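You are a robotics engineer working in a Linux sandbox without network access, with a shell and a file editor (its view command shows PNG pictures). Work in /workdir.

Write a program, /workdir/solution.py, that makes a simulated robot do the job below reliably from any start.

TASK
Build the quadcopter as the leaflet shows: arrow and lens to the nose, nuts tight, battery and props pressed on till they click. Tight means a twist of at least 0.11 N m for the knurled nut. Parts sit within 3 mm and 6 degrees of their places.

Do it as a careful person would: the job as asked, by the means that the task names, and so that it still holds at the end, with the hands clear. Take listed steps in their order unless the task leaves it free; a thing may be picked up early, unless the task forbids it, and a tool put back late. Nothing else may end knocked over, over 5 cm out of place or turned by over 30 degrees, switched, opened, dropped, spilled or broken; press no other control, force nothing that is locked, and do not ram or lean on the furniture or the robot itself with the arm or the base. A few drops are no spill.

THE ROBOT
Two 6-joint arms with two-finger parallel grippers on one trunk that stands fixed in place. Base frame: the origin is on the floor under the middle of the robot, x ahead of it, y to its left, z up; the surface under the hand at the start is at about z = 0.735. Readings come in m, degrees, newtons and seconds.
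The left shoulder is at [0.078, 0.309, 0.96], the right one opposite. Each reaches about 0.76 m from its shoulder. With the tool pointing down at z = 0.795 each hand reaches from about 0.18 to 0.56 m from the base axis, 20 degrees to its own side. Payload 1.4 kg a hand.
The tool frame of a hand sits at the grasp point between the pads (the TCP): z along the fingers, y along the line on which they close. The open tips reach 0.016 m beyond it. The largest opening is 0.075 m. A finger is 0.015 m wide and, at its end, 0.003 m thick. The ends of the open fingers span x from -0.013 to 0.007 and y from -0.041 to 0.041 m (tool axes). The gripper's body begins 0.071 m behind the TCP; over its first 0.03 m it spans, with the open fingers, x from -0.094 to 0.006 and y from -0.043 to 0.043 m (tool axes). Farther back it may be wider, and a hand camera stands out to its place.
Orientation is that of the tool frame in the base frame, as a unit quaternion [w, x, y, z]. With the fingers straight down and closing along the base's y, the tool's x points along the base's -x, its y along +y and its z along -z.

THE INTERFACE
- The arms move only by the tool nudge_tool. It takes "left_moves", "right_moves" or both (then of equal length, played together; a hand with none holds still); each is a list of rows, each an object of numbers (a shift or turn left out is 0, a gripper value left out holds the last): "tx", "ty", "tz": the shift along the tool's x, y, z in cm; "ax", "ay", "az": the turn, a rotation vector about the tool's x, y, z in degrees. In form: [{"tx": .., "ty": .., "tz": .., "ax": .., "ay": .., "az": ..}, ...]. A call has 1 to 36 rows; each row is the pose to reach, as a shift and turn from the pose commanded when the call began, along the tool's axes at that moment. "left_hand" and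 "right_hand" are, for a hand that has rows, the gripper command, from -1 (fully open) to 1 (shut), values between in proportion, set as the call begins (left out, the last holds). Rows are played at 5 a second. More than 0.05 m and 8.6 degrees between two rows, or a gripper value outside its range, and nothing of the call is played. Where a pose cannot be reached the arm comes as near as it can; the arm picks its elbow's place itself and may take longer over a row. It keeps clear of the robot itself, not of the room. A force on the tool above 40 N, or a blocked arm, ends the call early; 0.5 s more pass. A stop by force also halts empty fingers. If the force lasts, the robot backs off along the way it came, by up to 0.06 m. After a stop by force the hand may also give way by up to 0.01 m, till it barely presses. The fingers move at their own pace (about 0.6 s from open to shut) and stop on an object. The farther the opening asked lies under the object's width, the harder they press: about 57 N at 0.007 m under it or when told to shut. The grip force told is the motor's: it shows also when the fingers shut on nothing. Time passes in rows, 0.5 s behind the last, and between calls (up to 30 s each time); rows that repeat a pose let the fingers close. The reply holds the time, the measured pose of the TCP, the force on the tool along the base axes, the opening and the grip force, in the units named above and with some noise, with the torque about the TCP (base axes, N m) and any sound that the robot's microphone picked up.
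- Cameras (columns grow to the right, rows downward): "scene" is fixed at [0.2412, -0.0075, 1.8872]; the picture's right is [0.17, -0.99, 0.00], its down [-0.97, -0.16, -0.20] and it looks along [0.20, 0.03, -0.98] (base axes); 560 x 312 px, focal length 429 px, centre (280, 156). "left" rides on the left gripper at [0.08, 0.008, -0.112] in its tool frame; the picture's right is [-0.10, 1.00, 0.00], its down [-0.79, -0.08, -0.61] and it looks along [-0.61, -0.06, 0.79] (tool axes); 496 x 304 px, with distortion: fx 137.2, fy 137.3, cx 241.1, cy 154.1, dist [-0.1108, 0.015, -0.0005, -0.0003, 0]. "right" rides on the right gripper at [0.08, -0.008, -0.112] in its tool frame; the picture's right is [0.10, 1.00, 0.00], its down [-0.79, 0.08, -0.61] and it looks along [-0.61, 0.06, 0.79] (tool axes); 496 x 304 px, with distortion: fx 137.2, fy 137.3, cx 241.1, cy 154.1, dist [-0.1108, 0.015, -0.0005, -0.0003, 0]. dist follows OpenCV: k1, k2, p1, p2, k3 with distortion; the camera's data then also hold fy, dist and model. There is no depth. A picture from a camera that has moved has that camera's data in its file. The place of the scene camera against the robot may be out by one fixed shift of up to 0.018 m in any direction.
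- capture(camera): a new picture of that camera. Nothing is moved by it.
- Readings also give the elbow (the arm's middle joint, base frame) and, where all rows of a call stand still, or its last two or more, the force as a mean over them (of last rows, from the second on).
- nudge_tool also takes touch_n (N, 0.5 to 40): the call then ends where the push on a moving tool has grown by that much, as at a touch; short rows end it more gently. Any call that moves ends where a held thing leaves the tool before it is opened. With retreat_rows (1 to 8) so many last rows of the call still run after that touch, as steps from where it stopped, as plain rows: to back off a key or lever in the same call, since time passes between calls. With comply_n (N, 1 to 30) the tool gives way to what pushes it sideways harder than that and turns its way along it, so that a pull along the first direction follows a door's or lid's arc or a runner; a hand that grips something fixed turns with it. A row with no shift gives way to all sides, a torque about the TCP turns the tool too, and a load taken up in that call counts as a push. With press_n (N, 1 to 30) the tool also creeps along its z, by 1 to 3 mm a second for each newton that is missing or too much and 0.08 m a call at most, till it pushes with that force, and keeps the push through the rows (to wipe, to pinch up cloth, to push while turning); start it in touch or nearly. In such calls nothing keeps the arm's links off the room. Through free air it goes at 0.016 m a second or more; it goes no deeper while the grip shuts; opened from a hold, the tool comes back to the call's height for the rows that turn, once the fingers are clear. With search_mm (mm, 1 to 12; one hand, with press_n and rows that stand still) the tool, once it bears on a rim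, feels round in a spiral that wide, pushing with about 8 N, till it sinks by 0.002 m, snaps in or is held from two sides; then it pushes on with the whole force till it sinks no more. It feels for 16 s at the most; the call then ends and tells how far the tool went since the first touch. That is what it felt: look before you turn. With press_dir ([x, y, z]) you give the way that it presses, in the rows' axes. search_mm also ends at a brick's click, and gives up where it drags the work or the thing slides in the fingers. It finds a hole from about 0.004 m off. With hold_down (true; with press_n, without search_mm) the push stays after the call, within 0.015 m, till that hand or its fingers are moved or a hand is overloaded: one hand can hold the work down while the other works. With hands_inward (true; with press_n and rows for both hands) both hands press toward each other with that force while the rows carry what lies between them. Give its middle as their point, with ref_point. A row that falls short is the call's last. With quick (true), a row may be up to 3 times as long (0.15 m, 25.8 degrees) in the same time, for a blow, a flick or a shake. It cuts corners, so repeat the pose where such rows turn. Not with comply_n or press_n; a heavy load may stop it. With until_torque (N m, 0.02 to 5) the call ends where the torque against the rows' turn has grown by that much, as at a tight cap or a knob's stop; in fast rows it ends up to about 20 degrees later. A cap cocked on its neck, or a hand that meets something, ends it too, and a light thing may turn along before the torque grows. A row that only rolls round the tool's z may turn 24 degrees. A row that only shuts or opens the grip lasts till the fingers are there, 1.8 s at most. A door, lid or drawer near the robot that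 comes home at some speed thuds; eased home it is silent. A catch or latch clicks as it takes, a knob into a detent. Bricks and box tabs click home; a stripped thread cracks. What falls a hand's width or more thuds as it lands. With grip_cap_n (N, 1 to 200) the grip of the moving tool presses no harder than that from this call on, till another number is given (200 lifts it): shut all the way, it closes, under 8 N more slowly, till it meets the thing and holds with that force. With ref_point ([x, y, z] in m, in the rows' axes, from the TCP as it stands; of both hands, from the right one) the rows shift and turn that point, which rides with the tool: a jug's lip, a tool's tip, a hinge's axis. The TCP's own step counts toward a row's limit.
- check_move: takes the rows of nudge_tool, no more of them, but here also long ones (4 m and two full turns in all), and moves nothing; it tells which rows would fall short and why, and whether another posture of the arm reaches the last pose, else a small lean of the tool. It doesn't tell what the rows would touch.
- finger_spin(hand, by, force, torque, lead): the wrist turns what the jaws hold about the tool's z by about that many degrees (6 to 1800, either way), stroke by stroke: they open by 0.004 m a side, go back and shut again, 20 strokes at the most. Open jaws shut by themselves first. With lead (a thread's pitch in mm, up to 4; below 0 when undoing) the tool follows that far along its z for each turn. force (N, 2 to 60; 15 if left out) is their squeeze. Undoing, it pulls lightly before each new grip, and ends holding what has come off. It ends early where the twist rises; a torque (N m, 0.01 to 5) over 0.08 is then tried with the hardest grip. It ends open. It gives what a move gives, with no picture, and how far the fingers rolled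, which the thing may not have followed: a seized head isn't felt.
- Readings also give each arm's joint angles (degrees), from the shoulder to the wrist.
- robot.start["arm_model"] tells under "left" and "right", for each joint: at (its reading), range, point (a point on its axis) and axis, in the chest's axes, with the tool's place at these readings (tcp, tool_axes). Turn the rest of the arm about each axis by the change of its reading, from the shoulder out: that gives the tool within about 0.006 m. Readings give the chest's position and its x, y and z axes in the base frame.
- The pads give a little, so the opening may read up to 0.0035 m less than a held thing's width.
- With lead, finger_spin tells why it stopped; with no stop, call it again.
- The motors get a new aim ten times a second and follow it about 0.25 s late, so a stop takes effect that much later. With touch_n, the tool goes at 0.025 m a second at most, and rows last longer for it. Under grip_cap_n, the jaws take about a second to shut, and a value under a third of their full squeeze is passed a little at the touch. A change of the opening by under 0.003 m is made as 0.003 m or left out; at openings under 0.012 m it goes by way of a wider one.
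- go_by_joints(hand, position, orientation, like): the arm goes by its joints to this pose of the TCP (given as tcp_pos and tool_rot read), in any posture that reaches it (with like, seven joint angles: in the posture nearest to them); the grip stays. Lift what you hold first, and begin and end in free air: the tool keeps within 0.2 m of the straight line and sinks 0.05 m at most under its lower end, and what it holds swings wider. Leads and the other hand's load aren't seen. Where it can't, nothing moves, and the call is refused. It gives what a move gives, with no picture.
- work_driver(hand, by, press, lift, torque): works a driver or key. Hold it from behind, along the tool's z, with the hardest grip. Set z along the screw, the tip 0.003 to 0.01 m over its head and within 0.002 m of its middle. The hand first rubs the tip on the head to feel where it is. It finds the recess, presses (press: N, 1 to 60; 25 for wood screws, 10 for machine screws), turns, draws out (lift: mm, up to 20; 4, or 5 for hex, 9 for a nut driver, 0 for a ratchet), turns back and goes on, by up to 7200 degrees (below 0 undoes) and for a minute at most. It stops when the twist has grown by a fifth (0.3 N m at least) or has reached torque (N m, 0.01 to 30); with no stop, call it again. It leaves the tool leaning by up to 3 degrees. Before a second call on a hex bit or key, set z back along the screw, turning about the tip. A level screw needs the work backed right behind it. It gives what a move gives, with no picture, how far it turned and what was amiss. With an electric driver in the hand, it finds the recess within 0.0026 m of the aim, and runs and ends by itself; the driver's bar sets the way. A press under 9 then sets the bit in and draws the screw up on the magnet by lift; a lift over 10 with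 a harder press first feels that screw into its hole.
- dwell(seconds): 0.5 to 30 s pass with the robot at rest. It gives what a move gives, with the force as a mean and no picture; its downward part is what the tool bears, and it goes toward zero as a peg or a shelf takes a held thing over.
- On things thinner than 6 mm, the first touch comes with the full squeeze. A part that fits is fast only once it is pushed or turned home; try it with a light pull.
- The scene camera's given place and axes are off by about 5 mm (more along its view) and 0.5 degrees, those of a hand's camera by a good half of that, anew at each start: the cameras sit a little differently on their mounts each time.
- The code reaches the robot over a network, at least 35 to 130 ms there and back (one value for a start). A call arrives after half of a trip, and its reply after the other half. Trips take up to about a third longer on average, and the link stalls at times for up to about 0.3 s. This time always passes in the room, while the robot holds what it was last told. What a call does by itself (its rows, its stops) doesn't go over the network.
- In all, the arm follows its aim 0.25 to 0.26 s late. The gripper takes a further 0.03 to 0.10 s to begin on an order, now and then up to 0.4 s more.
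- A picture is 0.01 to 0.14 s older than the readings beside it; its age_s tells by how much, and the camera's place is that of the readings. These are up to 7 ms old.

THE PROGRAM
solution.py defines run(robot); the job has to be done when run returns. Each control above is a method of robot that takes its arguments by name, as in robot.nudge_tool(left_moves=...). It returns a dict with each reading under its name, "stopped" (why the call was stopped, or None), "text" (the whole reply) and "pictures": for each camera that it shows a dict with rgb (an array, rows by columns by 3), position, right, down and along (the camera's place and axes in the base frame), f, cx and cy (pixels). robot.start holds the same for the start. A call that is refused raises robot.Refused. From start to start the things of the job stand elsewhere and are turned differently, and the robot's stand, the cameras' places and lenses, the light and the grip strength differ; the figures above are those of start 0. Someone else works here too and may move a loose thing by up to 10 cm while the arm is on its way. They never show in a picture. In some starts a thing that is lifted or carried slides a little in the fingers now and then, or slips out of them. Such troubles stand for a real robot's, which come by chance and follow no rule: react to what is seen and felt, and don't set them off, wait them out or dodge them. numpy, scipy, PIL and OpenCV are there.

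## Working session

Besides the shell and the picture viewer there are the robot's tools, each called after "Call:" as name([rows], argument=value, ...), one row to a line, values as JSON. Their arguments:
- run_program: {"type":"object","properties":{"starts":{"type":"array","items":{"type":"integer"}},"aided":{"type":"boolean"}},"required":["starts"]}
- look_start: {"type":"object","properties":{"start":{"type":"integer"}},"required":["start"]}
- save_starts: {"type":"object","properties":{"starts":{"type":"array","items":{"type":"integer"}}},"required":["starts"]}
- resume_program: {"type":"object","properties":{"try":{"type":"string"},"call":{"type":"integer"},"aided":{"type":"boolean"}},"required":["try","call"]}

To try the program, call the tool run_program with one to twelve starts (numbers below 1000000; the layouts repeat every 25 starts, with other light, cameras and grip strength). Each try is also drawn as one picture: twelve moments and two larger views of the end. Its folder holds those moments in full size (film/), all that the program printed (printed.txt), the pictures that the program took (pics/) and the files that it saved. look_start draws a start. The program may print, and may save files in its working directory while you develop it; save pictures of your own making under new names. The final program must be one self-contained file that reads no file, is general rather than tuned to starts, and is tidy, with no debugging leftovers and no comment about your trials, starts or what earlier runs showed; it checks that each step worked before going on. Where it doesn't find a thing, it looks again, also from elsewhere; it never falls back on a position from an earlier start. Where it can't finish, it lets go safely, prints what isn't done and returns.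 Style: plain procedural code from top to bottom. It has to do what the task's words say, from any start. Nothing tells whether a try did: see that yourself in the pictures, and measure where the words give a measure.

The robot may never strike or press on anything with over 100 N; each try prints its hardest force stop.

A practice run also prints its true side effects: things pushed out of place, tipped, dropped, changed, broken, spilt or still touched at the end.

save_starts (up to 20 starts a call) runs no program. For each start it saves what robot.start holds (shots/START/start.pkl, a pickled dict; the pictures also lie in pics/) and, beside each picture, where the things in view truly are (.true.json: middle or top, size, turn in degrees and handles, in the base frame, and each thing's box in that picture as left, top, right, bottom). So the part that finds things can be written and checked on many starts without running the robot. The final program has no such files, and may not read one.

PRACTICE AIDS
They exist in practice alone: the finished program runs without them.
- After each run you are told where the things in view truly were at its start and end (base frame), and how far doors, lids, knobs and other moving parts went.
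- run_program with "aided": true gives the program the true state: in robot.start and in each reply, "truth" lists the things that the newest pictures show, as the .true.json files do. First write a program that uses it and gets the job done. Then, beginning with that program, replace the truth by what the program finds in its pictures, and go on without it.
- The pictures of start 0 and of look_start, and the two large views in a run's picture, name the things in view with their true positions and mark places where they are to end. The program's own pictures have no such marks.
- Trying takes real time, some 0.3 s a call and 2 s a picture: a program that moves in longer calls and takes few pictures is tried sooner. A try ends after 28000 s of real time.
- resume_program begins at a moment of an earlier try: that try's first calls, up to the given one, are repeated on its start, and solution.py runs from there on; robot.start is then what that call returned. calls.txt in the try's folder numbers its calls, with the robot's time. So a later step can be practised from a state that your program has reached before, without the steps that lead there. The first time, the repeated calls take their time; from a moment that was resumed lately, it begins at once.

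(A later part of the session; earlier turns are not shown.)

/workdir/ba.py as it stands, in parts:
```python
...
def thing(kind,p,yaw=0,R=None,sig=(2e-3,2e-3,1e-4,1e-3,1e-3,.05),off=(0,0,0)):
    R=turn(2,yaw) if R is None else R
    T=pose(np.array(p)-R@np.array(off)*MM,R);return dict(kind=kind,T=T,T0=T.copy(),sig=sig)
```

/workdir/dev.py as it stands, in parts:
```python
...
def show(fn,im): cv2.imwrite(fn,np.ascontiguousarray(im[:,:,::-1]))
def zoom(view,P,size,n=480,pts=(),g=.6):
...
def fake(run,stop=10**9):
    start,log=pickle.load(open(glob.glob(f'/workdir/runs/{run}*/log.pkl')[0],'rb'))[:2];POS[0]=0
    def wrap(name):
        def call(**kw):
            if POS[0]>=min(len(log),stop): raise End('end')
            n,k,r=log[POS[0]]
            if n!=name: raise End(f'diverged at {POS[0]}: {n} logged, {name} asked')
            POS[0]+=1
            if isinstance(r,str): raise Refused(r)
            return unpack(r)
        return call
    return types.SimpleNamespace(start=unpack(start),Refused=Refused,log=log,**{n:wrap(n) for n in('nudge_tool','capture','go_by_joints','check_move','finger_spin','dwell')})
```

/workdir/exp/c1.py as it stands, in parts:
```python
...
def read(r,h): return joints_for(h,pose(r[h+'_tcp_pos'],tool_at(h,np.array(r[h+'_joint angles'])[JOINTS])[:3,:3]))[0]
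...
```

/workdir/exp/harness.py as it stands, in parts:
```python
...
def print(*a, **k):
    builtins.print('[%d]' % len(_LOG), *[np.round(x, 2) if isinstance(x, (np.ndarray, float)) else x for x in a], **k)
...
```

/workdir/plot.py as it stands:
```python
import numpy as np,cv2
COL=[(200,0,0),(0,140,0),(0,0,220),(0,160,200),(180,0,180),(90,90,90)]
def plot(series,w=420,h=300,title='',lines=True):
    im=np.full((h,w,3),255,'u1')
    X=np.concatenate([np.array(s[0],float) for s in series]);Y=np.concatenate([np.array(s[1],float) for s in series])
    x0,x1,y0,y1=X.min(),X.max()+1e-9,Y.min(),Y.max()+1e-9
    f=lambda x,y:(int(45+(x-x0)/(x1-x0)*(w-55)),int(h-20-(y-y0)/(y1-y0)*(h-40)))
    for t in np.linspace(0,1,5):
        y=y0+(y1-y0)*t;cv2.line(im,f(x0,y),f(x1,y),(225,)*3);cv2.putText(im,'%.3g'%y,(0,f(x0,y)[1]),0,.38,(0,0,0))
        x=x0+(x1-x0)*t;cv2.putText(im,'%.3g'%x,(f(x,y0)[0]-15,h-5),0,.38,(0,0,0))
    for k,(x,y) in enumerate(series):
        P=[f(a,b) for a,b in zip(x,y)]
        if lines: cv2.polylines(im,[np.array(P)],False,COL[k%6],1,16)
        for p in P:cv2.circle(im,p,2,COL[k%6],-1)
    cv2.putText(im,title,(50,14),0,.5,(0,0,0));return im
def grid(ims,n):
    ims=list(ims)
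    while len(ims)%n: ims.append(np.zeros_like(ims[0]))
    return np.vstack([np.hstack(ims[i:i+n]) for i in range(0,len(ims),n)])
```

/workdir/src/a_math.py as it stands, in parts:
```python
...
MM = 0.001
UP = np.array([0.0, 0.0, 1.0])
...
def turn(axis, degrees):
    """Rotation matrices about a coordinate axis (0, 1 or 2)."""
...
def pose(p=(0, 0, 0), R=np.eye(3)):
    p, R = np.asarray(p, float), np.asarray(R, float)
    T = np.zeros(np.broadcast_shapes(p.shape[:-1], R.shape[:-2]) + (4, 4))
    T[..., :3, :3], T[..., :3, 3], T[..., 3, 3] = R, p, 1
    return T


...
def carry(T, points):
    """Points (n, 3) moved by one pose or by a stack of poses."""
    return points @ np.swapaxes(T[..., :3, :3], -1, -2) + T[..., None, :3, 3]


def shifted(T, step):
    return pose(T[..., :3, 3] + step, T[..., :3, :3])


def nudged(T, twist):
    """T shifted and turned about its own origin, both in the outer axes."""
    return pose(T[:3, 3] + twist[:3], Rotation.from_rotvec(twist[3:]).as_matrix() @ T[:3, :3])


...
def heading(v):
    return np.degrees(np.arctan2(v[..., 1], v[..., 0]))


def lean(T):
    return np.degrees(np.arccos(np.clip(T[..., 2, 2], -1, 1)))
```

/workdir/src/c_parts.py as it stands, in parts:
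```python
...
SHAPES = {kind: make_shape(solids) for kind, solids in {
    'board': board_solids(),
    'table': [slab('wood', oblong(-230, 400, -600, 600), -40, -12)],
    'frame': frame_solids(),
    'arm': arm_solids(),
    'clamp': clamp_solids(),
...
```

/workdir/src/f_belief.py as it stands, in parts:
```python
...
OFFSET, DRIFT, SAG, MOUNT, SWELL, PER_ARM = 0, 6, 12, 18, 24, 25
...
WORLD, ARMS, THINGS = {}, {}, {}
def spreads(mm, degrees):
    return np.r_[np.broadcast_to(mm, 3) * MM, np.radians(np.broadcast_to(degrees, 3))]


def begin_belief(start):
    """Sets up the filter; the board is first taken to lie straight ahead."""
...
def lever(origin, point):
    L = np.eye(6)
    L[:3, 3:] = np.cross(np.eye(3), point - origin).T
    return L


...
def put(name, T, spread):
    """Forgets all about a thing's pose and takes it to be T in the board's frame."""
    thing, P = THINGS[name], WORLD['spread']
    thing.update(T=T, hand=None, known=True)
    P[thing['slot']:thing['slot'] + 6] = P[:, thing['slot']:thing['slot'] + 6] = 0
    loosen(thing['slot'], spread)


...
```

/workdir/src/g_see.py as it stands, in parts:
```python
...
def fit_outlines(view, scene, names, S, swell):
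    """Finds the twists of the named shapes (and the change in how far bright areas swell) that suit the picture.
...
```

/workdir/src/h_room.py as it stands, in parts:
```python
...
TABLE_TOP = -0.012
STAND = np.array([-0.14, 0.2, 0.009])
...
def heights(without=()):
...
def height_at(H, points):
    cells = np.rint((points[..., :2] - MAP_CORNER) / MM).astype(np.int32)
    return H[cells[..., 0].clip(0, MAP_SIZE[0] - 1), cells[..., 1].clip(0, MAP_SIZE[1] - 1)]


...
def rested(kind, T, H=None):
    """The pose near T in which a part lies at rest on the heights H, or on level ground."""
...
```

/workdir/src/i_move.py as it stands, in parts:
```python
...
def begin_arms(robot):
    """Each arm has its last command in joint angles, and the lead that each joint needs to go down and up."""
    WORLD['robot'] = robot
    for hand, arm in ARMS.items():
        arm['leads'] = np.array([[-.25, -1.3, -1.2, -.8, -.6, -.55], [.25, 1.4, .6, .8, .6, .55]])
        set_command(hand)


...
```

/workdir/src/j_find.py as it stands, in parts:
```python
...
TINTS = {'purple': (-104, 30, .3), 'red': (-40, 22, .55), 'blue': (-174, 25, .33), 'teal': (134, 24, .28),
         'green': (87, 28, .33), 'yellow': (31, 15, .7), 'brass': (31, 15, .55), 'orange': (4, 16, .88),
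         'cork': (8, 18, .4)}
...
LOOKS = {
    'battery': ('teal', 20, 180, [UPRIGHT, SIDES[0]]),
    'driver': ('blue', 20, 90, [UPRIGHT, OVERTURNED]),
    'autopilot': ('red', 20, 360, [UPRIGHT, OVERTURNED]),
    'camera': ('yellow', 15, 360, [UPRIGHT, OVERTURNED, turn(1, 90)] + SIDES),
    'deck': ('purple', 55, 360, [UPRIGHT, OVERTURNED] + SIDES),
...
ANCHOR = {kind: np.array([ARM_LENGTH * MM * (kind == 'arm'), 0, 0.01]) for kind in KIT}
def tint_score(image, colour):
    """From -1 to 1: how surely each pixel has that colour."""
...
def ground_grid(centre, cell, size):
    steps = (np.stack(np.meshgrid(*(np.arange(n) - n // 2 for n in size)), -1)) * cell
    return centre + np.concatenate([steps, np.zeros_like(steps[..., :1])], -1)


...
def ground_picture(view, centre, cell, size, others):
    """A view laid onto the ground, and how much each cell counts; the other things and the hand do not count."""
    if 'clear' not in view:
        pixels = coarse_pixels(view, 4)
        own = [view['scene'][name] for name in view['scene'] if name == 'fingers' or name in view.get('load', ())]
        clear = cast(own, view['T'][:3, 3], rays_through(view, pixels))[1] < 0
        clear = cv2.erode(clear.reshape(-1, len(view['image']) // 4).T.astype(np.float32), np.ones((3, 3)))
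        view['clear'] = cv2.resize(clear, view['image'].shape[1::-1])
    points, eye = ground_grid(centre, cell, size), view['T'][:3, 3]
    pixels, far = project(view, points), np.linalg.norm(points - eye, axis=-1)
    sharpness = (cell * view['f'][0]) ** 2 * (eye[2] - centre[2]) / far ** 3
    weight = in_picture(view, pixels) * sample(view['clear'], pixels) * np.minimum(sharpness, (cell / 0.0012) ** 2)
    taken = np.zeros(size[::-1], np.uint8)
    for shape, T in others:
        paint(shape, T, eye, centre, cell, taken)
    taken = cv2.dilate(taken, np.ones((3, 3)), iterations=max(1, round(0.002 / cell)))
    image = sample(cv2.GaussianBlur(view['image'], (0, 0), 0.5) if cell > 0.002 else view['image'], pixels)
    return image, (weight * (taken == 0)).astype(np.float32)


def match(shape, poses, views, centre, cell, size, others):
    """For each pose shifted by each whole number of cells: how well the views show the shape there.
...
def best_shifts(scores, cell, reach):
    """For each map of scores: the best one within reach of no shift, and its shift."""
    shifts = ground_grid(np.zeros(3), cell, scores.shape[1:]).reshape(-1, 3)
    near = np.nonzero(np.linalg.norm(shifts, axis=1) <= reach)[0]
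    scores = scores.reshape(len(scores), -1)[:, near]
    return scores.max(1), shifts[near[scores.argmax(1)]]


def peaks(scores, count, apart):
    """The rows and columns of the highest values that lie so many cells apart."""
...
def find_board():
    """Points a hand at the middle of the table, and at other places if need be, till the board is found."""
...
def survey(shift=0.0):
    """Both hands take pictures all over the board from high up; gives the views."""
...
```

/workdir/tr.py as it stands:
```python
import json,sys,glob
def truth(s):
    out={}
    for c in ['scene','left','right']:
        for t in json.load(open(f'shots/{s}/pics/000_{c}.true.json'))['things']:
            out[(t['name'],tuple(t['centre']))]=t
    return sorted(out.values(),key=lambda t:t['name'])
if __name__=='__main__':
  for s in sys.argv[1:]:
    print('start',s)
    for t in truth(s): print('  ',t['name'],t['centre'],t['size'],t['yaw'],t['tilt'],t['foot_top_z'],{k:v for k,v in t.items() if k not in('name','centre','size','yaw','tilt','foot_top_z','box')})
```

```bash
cd /workdir && cat > src/k_spot.py <<'E'


LYING = {kind: [shifted(T, -carry(T, ANCHOR[kind][None])[0] * [1, 1, 0])
                for T in (rested(kind, pose(R=R)) for R in LOOKS[kind][3])] for kind in LOOKS}


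def standing_about(name):
    """The shapes and poses of the other things that are known and not held."""
    return [(SHAPES[thing['kind']], thing['T']) for other, thing in THINGS.items()
            if other != name and thing['known'] and not thing['hand']]


def likely_spots(name, views, count):
    """Places on the table where the views show the part's telling colour."""
    colour = LOOKS[THINGS[name]['kind']][0]
    centre, cell, size = np.array([-0.01, 0, 0.008]), 0.003, (146, 426)
    if colour not in TINTS:
        return [STAND * [1, 1, 0]]
    total, weights = 0, 0.3
    for view in views:
        image, weight = ground_picture(view, centre, cell, size, standing_about(name))
        total, weights = total + tint_score(image, colour).clip(0) * weight, weights + weight
    scores = cv2.GaussianBlur(total / weights, (0, 0), 2) - 0.05
    return [ground_grid(centre, cell, size)[spot] * [1, 1, 0] for spot in peaks(scores, count, 8)]


def best_views(views, point, count):
    """The views that show the ground round a point best."""
    worth = [ground_picture(view, point, 0.003, (16, 16), [])[1].mean() for view in views]
    return [views[i] for i in np.argsort(worth)[::-1][:count] if worth[i] > 0.25 * max(worth) > 0]


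def refined(name, T, views, H):
    """The pose near T at which the part rests on the heights H and suits the edges in the views."""
    kind = THINGS[name]['kind']
    for spread in (spreads((2.5, 2.5, 1), (3, 3, 4)), spreads((1, 1, .5), (1.5, 1.5, 2))):
        if kind != 'clamp' or np.linalg.norm((T[:3, 3] - STAND)[:2]) > 0.012:
            T = rested(kind, T, H)
        L = lever(carry(T, SHAPES[kind]['middle'][None])[0], T[:3, 3])
        P = L @ np.diag(spread ** 2) @ L.T
        for view in views:
            scene = {**{key: value for key, value in view['scene'].items() if key not in THINGS},
                     **dict(enumerate(standing_about(name))), name: (SHAPES[kind], T)}
            S = np.diag(np.r_[spreads(.6, .5), .2] ** 2)
            S[:6, :6] += P
            fit = fit_outlines(view, scene, [name], S, ARMS[view['hand']]['errors'][SWELL])
            if fit and fit[2][0] > 6:
                T = nudged(T, P @ np.linalg.solve(S, fit[0])[:6])
                P = P - P @ np.linalg.solve(np.eye(7) + fit[1] @ S, fit[1])[:6, :6] @ P
    return T


def likeness(name, T, views):
    """How well the views show the part at T: the score, and its share of a perfect one."""
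    shape = SHAPES[THINGS[name]['kind']]
    middle, cell = carry(T, shape['middle'][None])[0], 0.0012
    size = fft.next_fast_len(int(2.6 * shape['radius'] / cell) + 16)
    outcomes = [match(shape, [T], [view], middle, cell, size + size % 2, standing_about(name)) for view in views]
    score = sum(best_shifts(scores, cell, 0.0018)[0][0] for scores, _ in outcomes)
    return score / sum(perfect[0] for _, perfect in outcomes + [(0, [3])])


def poses_at(name, spot, views, reach, H):
    """Tries every way that the part can lie within reach of a spot; gives its likeness and pose, the best first."""
    kind = THINGS[name]['kind']
    shape, symmetry = SHAPES[kind], LOOKS[kind][2]
    views = best_views(views, spot, 3)
    if not views:
        return []
    extent = np.linalg.norm(shape['points'] - ANCHOR[kind], axis=1).max()
    cell, step = np.clip(extent / 16, 0.0012, 0.0028), np.clip(0.7 / extent, 6, 15)
    size = 2 * fft.next_fast_len(int((1.15 * extent + reach) / cell) + 4)
    ground = shifted(np.eye(4), spot + UP * min(height_at(H, spot), 0))
    if kind == 'clamp':
        ground[2, 3] = 0.005
    found = []
    for lying in LYING[kind]:
        poses = ground @ pose(R=turn(2, np.arange(0, symmetry, step))) @ lying
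        scores, perfect = match(shape, poses, views, carry(poses[0], ANCHOR[kind][None])[0], cell, size,
                                standing_about(name))
        scores, shifts = best_shifts(scores, cell, reach)
        tops = (scores >= np.roll(scores, 1)) & (scores >= np.roll(scores, -1))
        found += [(scores[i], shifted(poses[i], shifts[i])) for i in np.nonzero(tops)[0]]
    found.sort(key=lambda f: -f[0])
    found = [refined(name, T, views, H) for score, T in found[:4] if score > max(0.7 * found[0][0], 0)]
    return sorted(((likeness(name, T, views), T) for T in found), key=lambda f: -f[0])
E
cat > td.py <<'E'
exec(open("dev.py").read())
import tr
MS=pickle.load(open('MS.pkl','rb'))
def load(run):
    robot=fake(run);begin_belief(robot.start);begin_arms(robot);find_board();return survey()
RUNS=['010_start0','010_start21']+['011_start%d'%i for i in range(1,13)]
NAME={'arm':'motor arm','clamp':'arm clamp plate','driver':'motor driver board','camera':'nose camera','autopilot':'autopilot board','deck':'top deck','nut':'knurled nut','battery':'clip-in battery','green prop':'green push-on prop','orange prop':'orange push-on prop'}
def true_parts(s):
    F=np.r_[MS[s%25][:2],.747];out=[]
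    for s2 in (s%25,s%25+25):
        if s2>29: continue
        for t in tr.truth(s2):
            k=[k for k in NAME if NAME[k]==t['name']]
            c=np.array(t['centre'])-F
            if k and not any(o[0]==k[0] and np.linalg.norm(o[1]-c)<.01 for o in out): out.append((k[0],c,t['yaw']+90*(k[0] in('autopilot','camera','deck','battery')),t['tilt']))
    return out
def compare(kind,T,parts):
    c=carry(T,SHAPES[kind]['middle'][None])[0]
    ps=[p for p in parts if p[0]==kind]
    if not ps: return '--'
    p=min(ps,key=lambda p:np.linalg.norm(p[1]-c))
    if np.linalg.norm(p[1]-c)>.03: return '--'
    sym={'nut':1,'driver':90,'clamp':90,'battery':180,'green prop':180,'orange prop':180}.get(kind,360)
    return 'd=%s yaw %.0f tilt %.0f/%d'%(np.round((c-p[1])*1e3,1),(heading(T[:3,0])-p[2]+sym/2)%sym-sym/2,lean(T),p[3])
E
cat > t.py <<'E'
exec(open("td.py").read())
print(MS[0])
run=RUNS[int(sys.argv[1])];s=int(run.split('start')[1])
views=load(run);parts=true_parts(s)
for kind in LOOKS:
    names=[n for n in THINGS if THINGS[n]['kind']==kind];t0=time.time()
    H=heights()
    spots=likely_spots(names[0],views,len(names)+4);t1=time.time()
    res=[]
    for spot in spots:
        f=poses_at(names[0],spot,views,LOOKS[kind][1]*MM,H)
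        if f: res.append(f[0]);print('  ',kind,np.round(spot[:2]*1e3),np.array([x[0] for x in f]),np.round(f[0][1][:3,3]*1e3),compare(kind,f[0][1],parts))
    res.sort(key=lambda r:-r[0])
    for n in names:
        res=[(likeness(n,T,best_views(views,T[:3,3],3)),T) for _,T in res];res.sort(key=lambda r:-r[0])
        if res and res[0][0]>.3: put(n,res.pop(0)[1],spreads(1,1))
    print(kind,'%.1f %.1f s'%(t1-t0,time.time()-t1))
E
python3 t.py 0
```

```text
[ 0.53 -0.02]
board [0.74 0.09 0.   0.12 0.14 0.  ]
   battery [  44. -390.] [0.82 0.81] [  54. -403.   -0.] d=[ 0.4 -0.6 -0. ] yaw 0 tilt 1/0
   battery [  56. -411.] [0.82 0.81] [  54. -403.   -0.] d=[ 0.4 -0.6 -0. ] yaw 0 tilt 1/0
   battery [  77. -423.] [0.68 0.64] [  59. -411.   -0.] d=[ 5.3 -8.2 -0. ] yaw 0 tilt 0/0
   battery [  68. -387.] [0.82 0.81 0.63] [  54. -403.   -0.] d=[ 0.4 -0.6 -0. ] yaw 0 tilt 1/0
   battery [  53. -435.] [0.65 0.64] [  61. -413.   -0.] d=[  6.6 -10.3  -0. ] yaw 0 tilt 0/0
battery 0.3 1.3 s
   driver [-136.   48.] [0.43] [-122.   44.    0.] d=[-0.3 -0.   0.1] yaw -0 tilt 0/0
   driver [-109.   39.] [0.49 0.38] [-122.   44.    0.] d=[0.1 0.  0. ] yaw -1 tilt 0/0
   driver [-130.   24.] [0.49] [-122.   44.    0.] d=[-0.2  0.2  0.1] yaw -0 tilt 1/0
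driver 0.2 0.7 s
   autopilot [47. 99.] [0.46 0.44 0.44 0.44] [ 59. 107.   0.] d=[ 0.2 -0.   0.1] yaw -0 tilt 0/0
   autopilot [ 65. 117.] [0.46 0.44 0.44 0.44] [ 59. 107.   0.] d=[ 0.2 -0.   0.1] yaw -0 tilt 0/0
   autopilot [71. 93.] [0.44 0.44 0.44 0.44] [ 59. 107.   8.] d=[ 0.1 -0.2 -0.1] yaw 89 tilt 179/0
   autopilot [ 41. 123.] [0.44 0.44 0.44 0.44] [ 59. 107.   8.] d=[ 0.  -0.2 -0.1] yaw 180 tilt 179/0
autopilot 0.2 2.3 s
   camera [ 68. 363.] [0.7  0.7  0.67 0.64] [ 63. 362.   0.] d=[-0.3  0.2  0.6] yaw 0 tilt 0/0
camera 0.2 1.3 s
   deck [-139.  330.] [0.07 0.07 0.06] [-116.  370.   38.] --
   deck [ 110. -186.] [0.73 0.61] [  80. -210.    0.] d=[-0.3 -0.4  0.1] yaw -0 tilt 0/0
deck 0.2 3.2 s
   arm [-139.  330.] [0.73] [-166.  419.   -0.] d=[-0.2  0.1  0.5] yaw -1 tilt 0/0
   arm [ 14. 378.] [0.69] [ 16. 286.  -0.] d=[-0.1  0.3  0.6] yaw 0 tilt 0/0
   arm [-82. 492.] [0.28] [ 11. 467.  -2.] d=[0.2 0.4 0.2] yaw -0 tilt 91/91
   arm [-46. 378.] [0.6] [-46. 286.  -0.] d=[-0.2  0.3  0.4] yaw -0 tilt 0/0
   arm [ 35. 390.] [0.69 0.31] [ 16. 286.  -0.] d=[-0.1  0.3  0.6] yaw 0 tilt 0/0
   arm [-115.  327.] [0.73 0.4 ] [-166.  418.   -0.] d=[-0.2  0.1  0.4] yaw -1 tilt 0/0
   arm [-34. 399.] [0.6] [-46. 286.  -0.] d=[-0.2  0.3  0.4] yaw -0 tilt 0/0
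   arm [-127.  351.] [0.73 0.35 0.3 ] [-166.  419.   -0.] d=[-0.2  0.2  0.4] yaw -1 tilt 0/0
arm 0.2 8.5 s
   green prop [-115. -216.] [0.49 0.37] [-108. -190.    7.] d=[-0.  -0.   0.3] yaw -1 tilt 90/90
   green prop [   8. -132.] [0.59 0.48 0.3 ] [ -15. -111.    7.] d=[ 0.4 -0.1  0.2] yaw 1 tilt 90/90
   green prop [  29. -144.] [0.59] [ -15. -111.    7.] d=[ 0.5 -0.1  0.2] yaw 1 tilt 90/90
   green prop [ -40. -102.] [0.49 0.38] [ -15. -111.    7.] d=[ 0.4 -0.1  0.2] yaw 1 tilt 90/90
   green prop [-118. -240.] [0.49] [-108. -190.    7.] d=[-0.  -0.   0.3] yaw -1 tilt 90/90
   green prop [ -13. -120.] [0.59 0.48 0.3 ] [ -15. -111.    7.] d=[ 0.5 -0.1  0.2] yaw 1 tilt 90/90
green prop 0.2 3.6 s
   orange prop [   2. -639.] [0.45 0.42 0.37 0.33] [  38. -657.    8.] --
   orange prop [  26. -636.] [0.45 0.38 0.38] [  38. -677.    8.] --
   orange prop [-229. -639.] [0.52 0.51 0.5  0.48] [-275. -640.   -5.] --
   orange prop [ -91. -624.] [0.17] [ -51. -665.   -5.] --
   orange prop [-112. -636.] [0.29 0.27 0.25 0.23] [-123. -668.   -5.] --
   orange prop [ -16. -621.] [0.34 0.23 0.21 0.2 ] [  22. -656.    8.] --
orange prop 0.2 2.8 s
   nut [ -88. -306.] [0.44 0.44 0.44 0.44] [ -89. -307.    0.] d=[-0.2 -0.3  0.1] yaw -0 tilt 0/0
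   nut [-178.   45.] [0.47 0.47 0.47 0.47] [-179.   44.    0.] d=[-0.4 -0.1  0.3] yaw -0 tilt 0/0
   nut [-130.  114.] [0.5  0.37 0.37 0.37] [-135.  114.    8.] d=[-0.9 -0.2  1.9] yaw -0 tilt 90/0
   nut [ -22. -228.] [0.47 0.47 0.47 0.47] [ -21. -229.   -0.] d=[ 0.6 -0.2 -0.1] yaw 0 tilt 0/0
   nut [107. 537.] [0.03] [108. 549.  -4.] --
nut 0.2 1.2 s
   clamp [-140.  200.] [0.5] [-140.  200.    9.] d=[-0.1  0.   0.6] yaw -0 tilt 0/0
clamp 0.0 0.2 s
```

```bash
cd /workdir && cat > t2.py <<'E'
exec(open("td.py").read())
P=np.array([p[1] for s in range(25) for p in true_parts(s)]);print(P.min(0),P.max(0))
Y=np.array([p[1][1]+MS[s][1] for s in range(25) for p in true_parts(s)]);print(Y.min(),Y.max())
print(sorted(set((p[0],int(round(p[3]/10)*10)) for s in range(25) for p in true_parts(s))))
ims=[]
for run in ('010_start0','011_start7','011_start3'):
    views=load(run)
    centre, cell, size = np.array([-0.01, 0, 0.0]), 0.0015, (340, 1000)
    tot,w=0,1e-3
    for v in views:
        im,wt=ground_picture(v,centre,cell,size,[]);wt=wt**4;tot=tot+im*wt[...,None];w=w+wt
    im=(255*np.clip(tot/w[...,None]*.7,0,1)**.7).astype('u1')
    ims.append(im.transpose(1,0,2)[::-1,::-1])
show('v/a.png',cv2.resize(np.vstack(ims),None,fx=1.3,fy=1.3))
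E
python3 t2.py
```

```text
[-0.23 -0.47 -0.01] [0.16 0.49 0.02]
-0.577 0.562
[('arm', 0), ('arm', 10), ('arm', 30), ('arm', 90), ('autopilot', 0), ('autopilot', 10), ('battery', 0), ('camera', 0), ('clamp', 0), ('deck', 0), ('driver', 0), ('driver', 10), ('green prop', 0), ('green prop', 90), ('nut', 0), ('nut', 90), ('orange prop', 0), ('orange prop', 90), ('orange prop', 150)]
board [0.74 0.09 0.   0.12 0.14 0.  ]
board [0.76 0.11 0.   0.28 0.   0.  ]
board [0.78 0.   0.   0.   0.   0.  ]
```

View /workdir/v/a.png

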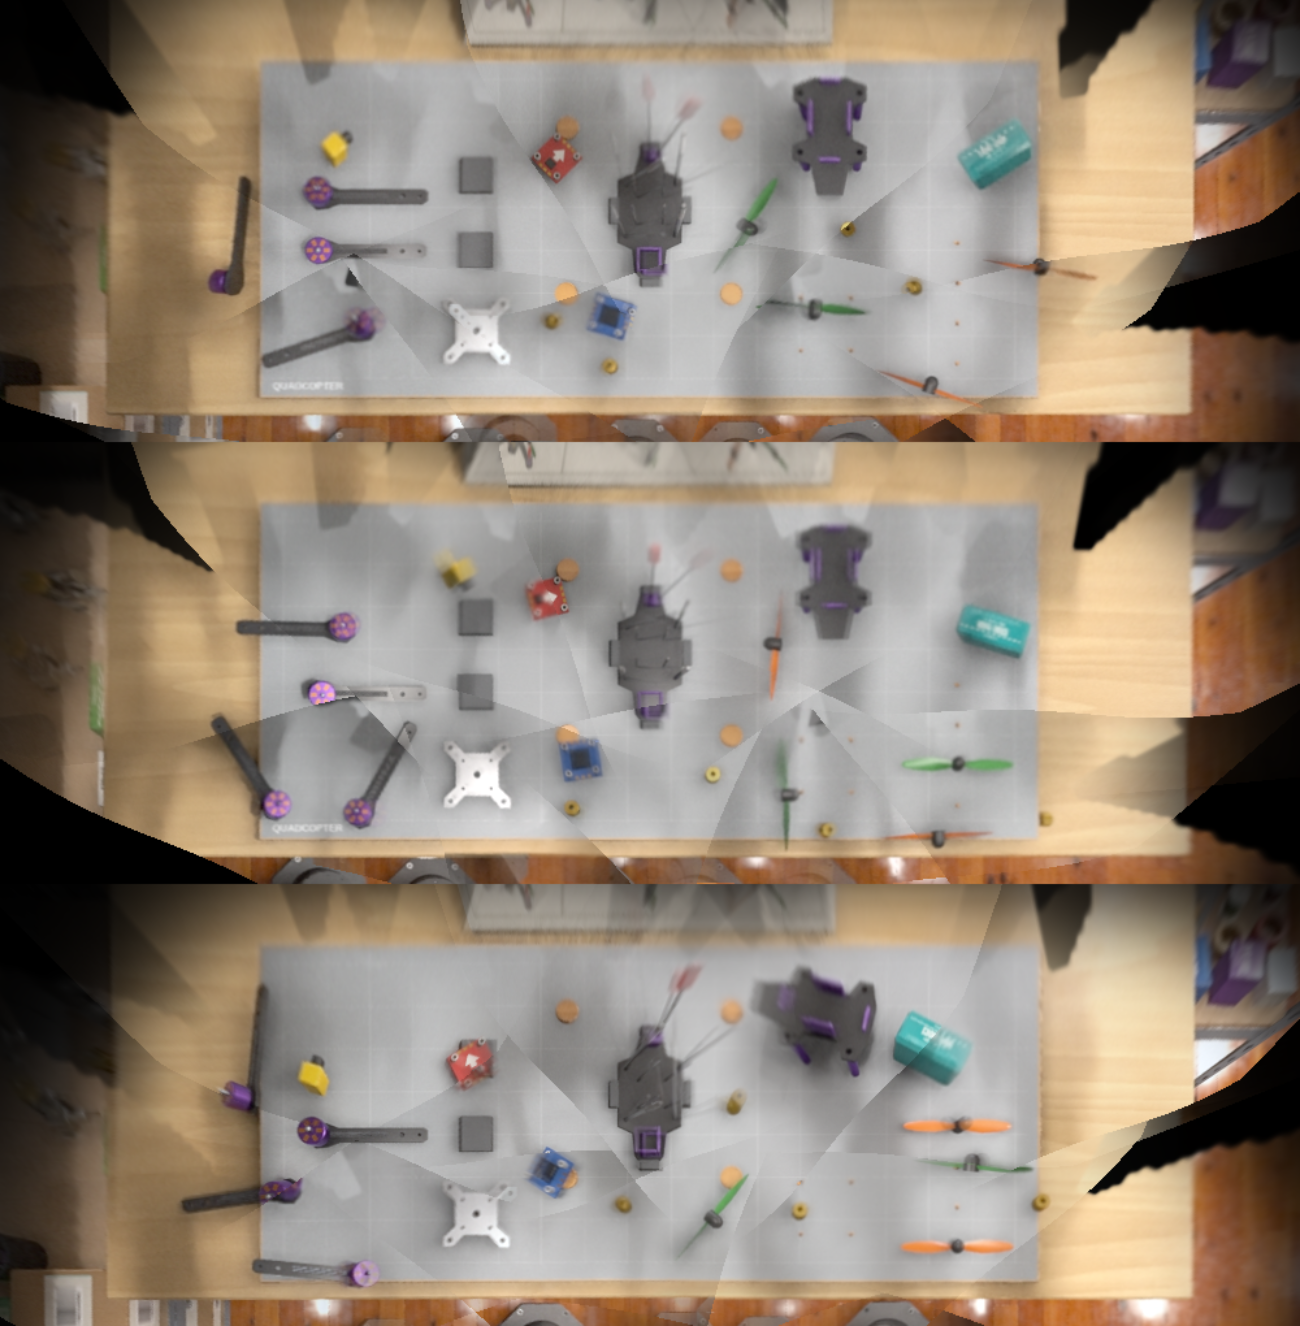

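```bash
cd /workdir && python3 - <<'E'
import re
s=open('src/j_find.py').read()
s=s.replace("""    taken = np.zeros(size[::-1], np.uint8)
""","""    below = eye + (points - eye) * (eye[2] - TABLE_TOP) / (eye[2] - centre[2])
    weight *= (below[..., 0] > -0.228) & (abs(below[..., 1]) < 0.615)
    taken = np.zeros(size[::-1], np.uint8)
""")
open('src/j_find.py','w').write(s)
s=open('src/k_spot.py').read()
s=s.replace("""    return score / sum(perfect[0] for _, perfect in outcomes + [(0, [3])])""","""    return score, score / (3 + sum(perfect[0] for _, perfect in outcomes))""")
s=s.replace("""    return sorted(((likeness(name, T, views), T) for T in found), key=lambda f: -f[0])""","""    return sorted((likeness(name, T, views) + (T,) for T in found), key=lambda f: -f[0] * (1 + 0.05 * f[2][2, 2]))""")
s+='''

def find_parts(views):
    """Looks in the views for every part whose place is not known; tells whether all are known now."""
    for kind in LOOKS:
        missing = [name for name, thing in THINGS.items() if thing['kind'] == kind and not thing['known']]
        tried = []
        while missing:
            name, H = missing.pop(0), heights()
            outcomes = [(likeness(name, T, best_views(views, T[:3, 3], 3))[1], T) for _, T in tried]
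            for spot in likely_spots(name, views, 6):
                if all(np.linalg.norm(spot - other) > 0.012 for other, _ in tried) and all(o[0] < 0.4 for o in outcomes):
                    for _, share, T in poses_at(name, spot, views, LOOKS[kind][1] * MM, H)[:1]:
                        tried.append((spot, T))
                        outcomes.append((share, T))
            share, T = max(outcomes, key=lambda o: o[0], default=(0, None))
            if share > 0.2:
                put(name, T, spreads((1.5, 1.5, 1), 2))
                THINGS[name]['share'] = share
    return all(thing['known'] for thing in THINGS.values())
'''
open('src/k_spot.py','w').write(s)
E
cat > t.py <<'E'
exec(open("td.py").read())
for run in RUNS[int(sys.argv[1])::2]:
    s=int(run.split('start')[1])
    views=load(run);parts=true_parts(s);t0=time.time()
    ok=find_parts(views);print(run,ok,'%.0f s'%(time.time()-t0),' '.join('%.2f'%t.get('share',0) for t in list(THINGS.values())[1:]))
    for n,t in THINGS.items():
        if n=='frame': continue
        if not t['known']: print('   MISSING',n);continue
        c=compare(t['kind'],t['T'],parts)
        if c!='--':
            v=[float(x) for x in re.findall(r'-?[\d.]+',c)]
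            if max(map(abs,v[:3]))>1.5 or abs(v[3])>3 or abs(v[4]-v[5])>5: print('   ',n,c,np.round(t['T'][:3,3]*1e3))
    for p in parts:
        if not any(t['kind']==p[0] and t['known'] and np.linalg.norm(carry(t['T'],SHAPES[p[0]]['middle'][None])[0]-p[1])<.03 for t in THINGS.values()): print('   unmatched',p)
    pickle.dump((WORLD['stand'],{n:(t['T'],t['known']) for n,t in THINGS.items()}),open('found%d.pkl'%s,'wb'))
E
sed -i 's/^import tr$/import tr,re/' td.py
(python3 t.py 0 > o0.txt &  python3 t.py 1 > o1.txt; wait); grep -v ^board o0.txt o1.txt -h
python3 - <<'E'
exec(open("td.py").read())
for s in range(25):
    for p in true_parts(s):
        if p[3]>5 and not('prop' in p[0] and abs(p[3]-90)<3): print(s,p[0],np.round(p[1]*1e3),p[2:])
E
```

```text
010_start0 False 10 s 0.73 0.69 0.60 0.33 0.50 0.43 0.70 0.46 0.73 0.44 0.47 0.50 0.47 0.82 0.49 0.59 0.29 0.00
    nut 3 d=[-0.9 -0.2  1.9] yaw -0 tilt 90/0 [-135.  114.    8.]
   MISSING orange prop 2
   unmatched ('orange prop', array([-0.06, -0.45,  0.01]), 78.0, 90)
011_start1 False 12 s 0.76 0.73 0.41 0.41 0.51 0.45 0.62 0.49 0.71 0.55 0.44 0.45 0.37 0.81 0.44 0.39 0.26 0.00
    green prop 2 d=[-21.4 -15.8   0.3] yaw 43 tilt 91/90 [ -55. -116.    7.]
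    orange prop 1 d=[14.7  7.   3.2] yaw 1 tilt 1/90 [-175. -355.    0.]
   MISSING orange prop 2
   unmatched ('autopilot', array([0.02, 0.09, 0.  ]), -13.0, 0)
   unmatched ('battery', array([ 0.06, -0.42,  0.01]), -69.0, 0)
   unmatched ('green prop', array([-0.07, -0.36,  0.01]), 106.0, 90)
   unmatched ('nut', array([-0.01, -0.21,  0.01]), -177.0, 0)
   unmatched ('nut', array([-0.18, -0.14,  0.01]), 28.0, 0)
   unmatched ('arm', array([-0.17,  0.33,  0.02]), 90.0, 0)
   unmatched ('arm', array([-0.07,  0.44,  0.02]), -2.0, 0)
   unmatched ('arm', array([-0.05,  0.33,  0.02]), 90.0, 0)
   unmatched ('arm', array([0.07, 0.2 , 0.02]), 83.0, 0)
   unmatched ('driver', array([-0.2 , -0.02,  0.  ]), -151.0, 0)
   unmatched ('camera', array([0.09, 0.38, 0.01]), 89.0, 0)
   unmatched ('orange prop', array([-0.01, -0.32,  0.01]), 91.0, 90)
   unmatched ('nut', array([-0.08,  0.06,  0.01]), -40.0, 0)
   unmatched ('nut', array([-0.13, -0.2 ,  0.01]), 58.0, 0)
011_start3 True 11 s 0.63 0.59 0.66 0.57 0.52 0.49 0.74 0.50 0.61 0.50 0.54 0.60 0.45 0.82 0.42 0.42 0.41 0.44
    autopilot d=[ 0.2 -0.1 -1.1] yaw 90 tilt 173/7 [ 30. 209.  12.]
    nut 2 d=[-0.9 -0.8  2.1] yaw -0 tilt 90/0 [-135.   30.    8.]
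    nut 3 d=[ 1.3 -2.7 -2.6] yaw -0 tilt 54/0 [-124. -446.   -0.]
   unmatched ('deck', array([ 0.02, -0.18,  0.02]), 258.0, 0)
011_start5 True 13 s 0.55 0.66 0.68 0.61 0.53 0.39 0.59 0.47 0.76 0.40 0.37 0.34 0.22 0.81 0.65 0.26 0.45 0.24
    autopilot d=[ 0.5 -0.1 -0.4] yaw -90 tilt 179/0 [ 41. 200.  14.]
   unmatched ('orange prop', array([-0.09, -0.34,  0.01]), -80.0, 94)
011_start7 False 12 s 0.60 0.56 0.46 0.46 0.55 0.41 0.59 0.46 0.70 0.42 0.39 0.38 0.35 0.80 0.66 0.37 0.28 0.00
    arm 1 d=[-2.4  0.5  1.4] yaw -3 tilt 3/0 [-51. 285.   3.]
    arm 2 d=[-0.2  1.7 -2.7] yaw -1 tilt 11/0 [-100.  481.   -7.]
    arm 3 d=[-0.2  1.7 -2.7] yaw -1 tilt 11/0 [-100.  481.   -7.]
    arm 4 d=[-0.2  1.7 -2.7] yaw -1 tilt 11/0 [-100.  481.   -7.]
   MISSING orange prop 2
   unmatched ('arm', array([-0.14,  0.31,  0.02]), 151.0, 0)
   unmatched ('arm', array([0.03, 0.41, 0.02]), -91.0, 0)
   unmatched ('orange prop', array([-0.21, -0.33,  0.01]), -87.0, 90)
011_start9 True 12 s 0.67 0.76 0.70 0.67 0.55 0.60 0.67 0.48 0.79 0.54 0.54 0.48 0.69 0.85 0.63 0.52 0.54 0.37
    autopilot d=[ 0.  -0.2 -0.6] yaw -180 tilt 178/0 [ 40. 200.  13.]
011_start11 False 11 s 0.76 0.73 0.41 0.41 0.51 0.45 0.62 0.49 0.71 0.55 0.44 0.45 0.37 0.81 0.44 0.39 0.26 0.00
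    autopilot d=[ 0.8 -0.  -0.4] yaw 180 tilt 179/0 [ 41. 200.  14.]
    nut 4 d=[-1.3 -0.2  2. ] yaw -0 tilt 90/0 [-128. -127.    8.]
   MISSING orange prop 2
   unmatched ('arm', array([-0.17,  0.33,  0.02]), 90.0, 0)
   unmatched ('arm', array([-0.02,  0.3 ,  0.02]), -130.0, 0)
   unmatched ('orange prop', array([-0.13, -0.38,  0.01]), 88.0, 90)
010_start21 True 11 s 0.69 0.51 0.51 0.51 0.51 0.41 0.51 0.36 0.68 0.55 0.46 0.43 0.41 0.79 0.68 0.37 0.36 1.68
    autopilot d=[ 0.2  0.3 -0.1] yaw -89 tilt 172/8 [ 64. 226.  11.]
    nut 4 d=[-1.1  0.4  2. ] yaw 0 tilt 90/0 [-105. -183.    8.]
   unmatched ('arm', array([-0.2 ,  0.35,  0.02]), 78.0, 0)
   unmatched ('arm', array([-0.05,  0.33,  0.02]), 90.0, 0)
   unmatched ('arm', array([0.13, 0.4 , 0.02]), -28.0, 0)
   unmatched ('orange prop', array([-0.17, -0.35,  0.01]), -90.0, 0)
011_start2 False 11 s 0.67 0.78 0.74 0.58 0.55 0.54 0.47 0.47 0.69 0.41 0.40 0.23 0.00 0.81 0.68 0.61 0.34 0.42
   MISSING nut 4
   unmatched ('nut', array([-0.14, -0.09,  0.01]), -45.0, 0)
   unmatched ('orange prop', array([-0.17, -0.23,  0.01]), -156.0, 93)
011_start4 True 11 s 0.73 0.70 1.41 1.41 0.48 0.42 0.68 0.30 0.78 0.49 0.57 0.39 0.39 0.84 0.68 0.47 0.48 0.22
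    camera d=[1.  1.9 0.2] yaw 5 tilt 1/0 [130. 386.  -0.]
    autopilot d=[ 0.7 -0.5 -0.1] yaw -0 tilt 170/8 [ 62. 174.  11.]
    orange prop 1 d=[-0.9  1.4  0.2] yaw -2 tilt 167/153 [-132. -458.    8.]
   unmatched ('arm', array([-0.19,  0.42,  0.02]), 94.0, 0)
   unmatched ('arm', array([-0.05,  0.32,  0.02]), 90.0, 0)
011_start6 False 11 s 0.64 0.73 0.68 0.43 0.58 0.00 0.63 0.42 0.76 0.56 0.45 0.50 0.52 0.65 0.44 0.31 0.45 0.00
   MISSING driver
    autopilot d=[-0.1 -0.4  0.3] yaw 90 tilt 171/8 [ 16. 178.  11.]
   MISSING orange prop 2
   unmatched ('driver', array([-0.2 ,  0.12,  0.  ]), 160.0, 0)
   unmatched ('orange prop', array([-0.19, -0.4 ,  0.01]), -54.0, 90)
011_start8 False 13 s 0.68 0.70 0.55 0.67 0.55 0.45 0.73 0.47 0.71 0.43 0.53 0.43 0.62 0.69 0.61 0.00 0.37 0.51
   MISSING green prop 2
   unmatched ('green prop', array([-0.06, -0.45,  0.01]), 1.0, 90)
   unmatched ('orange prop', array([-0.04, -0.26,  0.01]), 117.0, 90)
011_start10 False 11 s 0.71 0.47 0.47 0.47 0.58 0.41 0.74 0.40 0.77 0.56 0.46 0.49 0.52 0.82 0.56 0.32 0.00 0.00
   MISSING orange prop 1
   MISSING orange prop 2
   unmatched ('green prop', array([ 0.02, -0.44,  0.01]), 71.0, 90)
   unmatched ('arm', array([-0.11,  0.32,  0.02]), 90.0, 0)
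   unmatched ('arm', array([-0.04,  0.32,  0.02]), -99.0, 0)
   unmatched ('arm', array([0.02, 0.32, 0.02]), 90.0, 0)
   unmatched ('orange prop', array([-0.22, -0.42,  0.01]), -106.0, 90)
011_start12 True 13 s 0.73 0.70 0.65 0.69 0.50 0.42 0.67 0.47 0.74 0.40 0.51 0.43 0.36 0.82 0.69 0.41 0.25 0.23
    autopilot d=[-0.1 -0.  -0.1] yaw 0 tilt 179/0 [ 89. 405.   8.]
    nut 3 d=[-0.8  0.2  2. ] yaw 0 tilt 91/0 [-204. -248.    8.]
0 arm [-27. 485.  -1.] (176.0, 91)
2 arm [-147.  484.   11.] (-98.0, 7)
2 orange prop [-170. -233.    8.] (-156.0, 93)
3 autopilot [ 30. 209.   9.] (208.0, 7)
3 arm [ 47. 456.  14.] (169.0, 28)
4 autopilot [ 61. 175.   7.] (-38.0, 8)
4 driver [-21. 168.   7.] (-96.0, 8)
4 orange prop [-133. -459.   -2.] (-10.0, 153)
5 orange prop [ -90. -338.    8.] (-80.0, 94)
6 autopilot [ 16. 179.   7.] (107.0, 8)
7 nut [-190. -457.   -4.] (0.0, 90)
8 arm [-88. 480.  -1.] (4.0, 91)
9 nut [-230.  -24.   -4.] (-102.0, 90)
14 autopilot [ 15. 225.   6.] (-42.0, 7)
15 autopilot [ 20. 171.   7.] (97.0, 8)
15 arm [-112.  494.   -1.] (-175.0, 91)
16 driver [-205.  450.    1.] (171.0, 12)
17 autopilot [ 65. 190.   8.] (74.0, 11)
19 nut [-225. -105.   -4.] (-89.0, 90)
21 autopilot [ 63. 225.   7.] (88.0, 8)
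22 autopilot [ 60. 233.   7.] (195.0, 8)
22 arm [-174.  482.   12.] (-115.0, 7)
23 driver [-14. 170.   7.] (81.0, 8)
```

```bash
cd /workdir && sed -i "s#glob.glob(f'/workdir/runs/{run}\*/log.pkl')#glob.glob(f'/workdir/runs/{run}/log.pkl')#" dev.py && cat > t2.py <<'E'
exec(open("td.py").read())
ims=[]
for run,kind,P in (('010_start0','orange prop',(-.06,-.45)),('011_start7','orange prop',(-.21,-.33)),('011_start11','orange prop',(-.13,-.38)),('011_start8','green prop',(-.06,-.45)),('011_start6','driver',(-.2,.12)),('011_start2','nut',(-.14,-.09)),('011_start4','orange prop',(-.133,-.459))):
    views=load(run);P=np.r_[P,.007]
    row=[]
    for v in best_views(views,P,3)[:2]:
        im=zoom(v,P,.14,200,g=1);row.append(im)
        im,w=ground_picture(v,P,.0007,(200,200),[])
        r,g,b=np.moveaxis(np.log(im+.08),-1,0);u,vv=r-b,2*g-r-b
        t=tint_score(im,LOOKS[kind][0]);row.append((255*np.stack([t.clip(0),tint_score(im,'dark').clip(0),w/w.max()*.4],-1)).astype('u1').transpose(1,0,2)[::-1,::-1])
        st=np.hypot(u,vv);m=st>np.percentile(st,98);print(run,kind,'hue',np.percentile(np.degrees(np.arctan2(vv,u))[m],[10,50,90]),'str',np.percentile(st[m],[10,50,90]),im[m].mean(0))
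    while len(row)<4: row.append(row[0]*0)
    ims.append(np.vstack(row))
show('v/a.png',np.hstack(ims))
E
python3 t2.py | grep -v ^board
```

```text
010_start0 orange prop hue [-8.66 -4.69 -3.02] str [1.18 1.26 1.29] [0.95 0.46 0.22]
010_start0 orange prop hue [-14.86  -9.68   7.13] str [0.89 1.03 1.14] [0.48 0.25 0.13]
011_start7 orange prop hue [ 5.85  8.3  10.27] str [1.56 1.62 1.69] [0.82 0.37 0.1 ]
011_start7 orange prop hue [ 2.23  9.93 12.14] str [1.45 1.48 1.59] [0.87 0.43 0.14]
011_start11 orange prop hue [0.74 4.19 7.92] str [1.42 1.53 1.62] [1.12 0.52 0.18]
011_start11 orange prop hue [-6.48  2.58  6.78] str [1.01 1.1  1.36] [1.03 0.56 0.28]
011_start8 green prop hue [-7.02 -5.02  4.65] str [1.08 1.12 1.26] [0.91 0.5  0.25]
011_start8 green prop hue [14.92 38.13 83.7 ] str [0.67 0.68 0.91] [0.7  0.66 0.39]
011_start6 driver hue [ 2.11  7.62 28.3 ] str [1.42 1.46 1.6 ] [0.86 0.44 0.14]
011_start6 driver hue [ 1.09  5.   28.62] str [1.43 1.48 1.69] [0.65 0.32 0.09]
011_start2 nut hue [ 9.47 17.68 29.43] str [0.56 0.65 1.2 ] [1.06 0.83 0.47]
011_start2 nut hue [ 8.78 22.8  26.52] str [0.89 0.96 1.35] [0.57 0.39 0.17]
011_start4 orange prop hue [-0.8   2.11  4.02] str [1.28 1.43 1.5 ] [0.92 0.43 0.17]
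011_start4 orange prop hue [7.17 8.41 9.38] str [1.62 1.65 1.7 ] [1.29 0.6  0.19]
```

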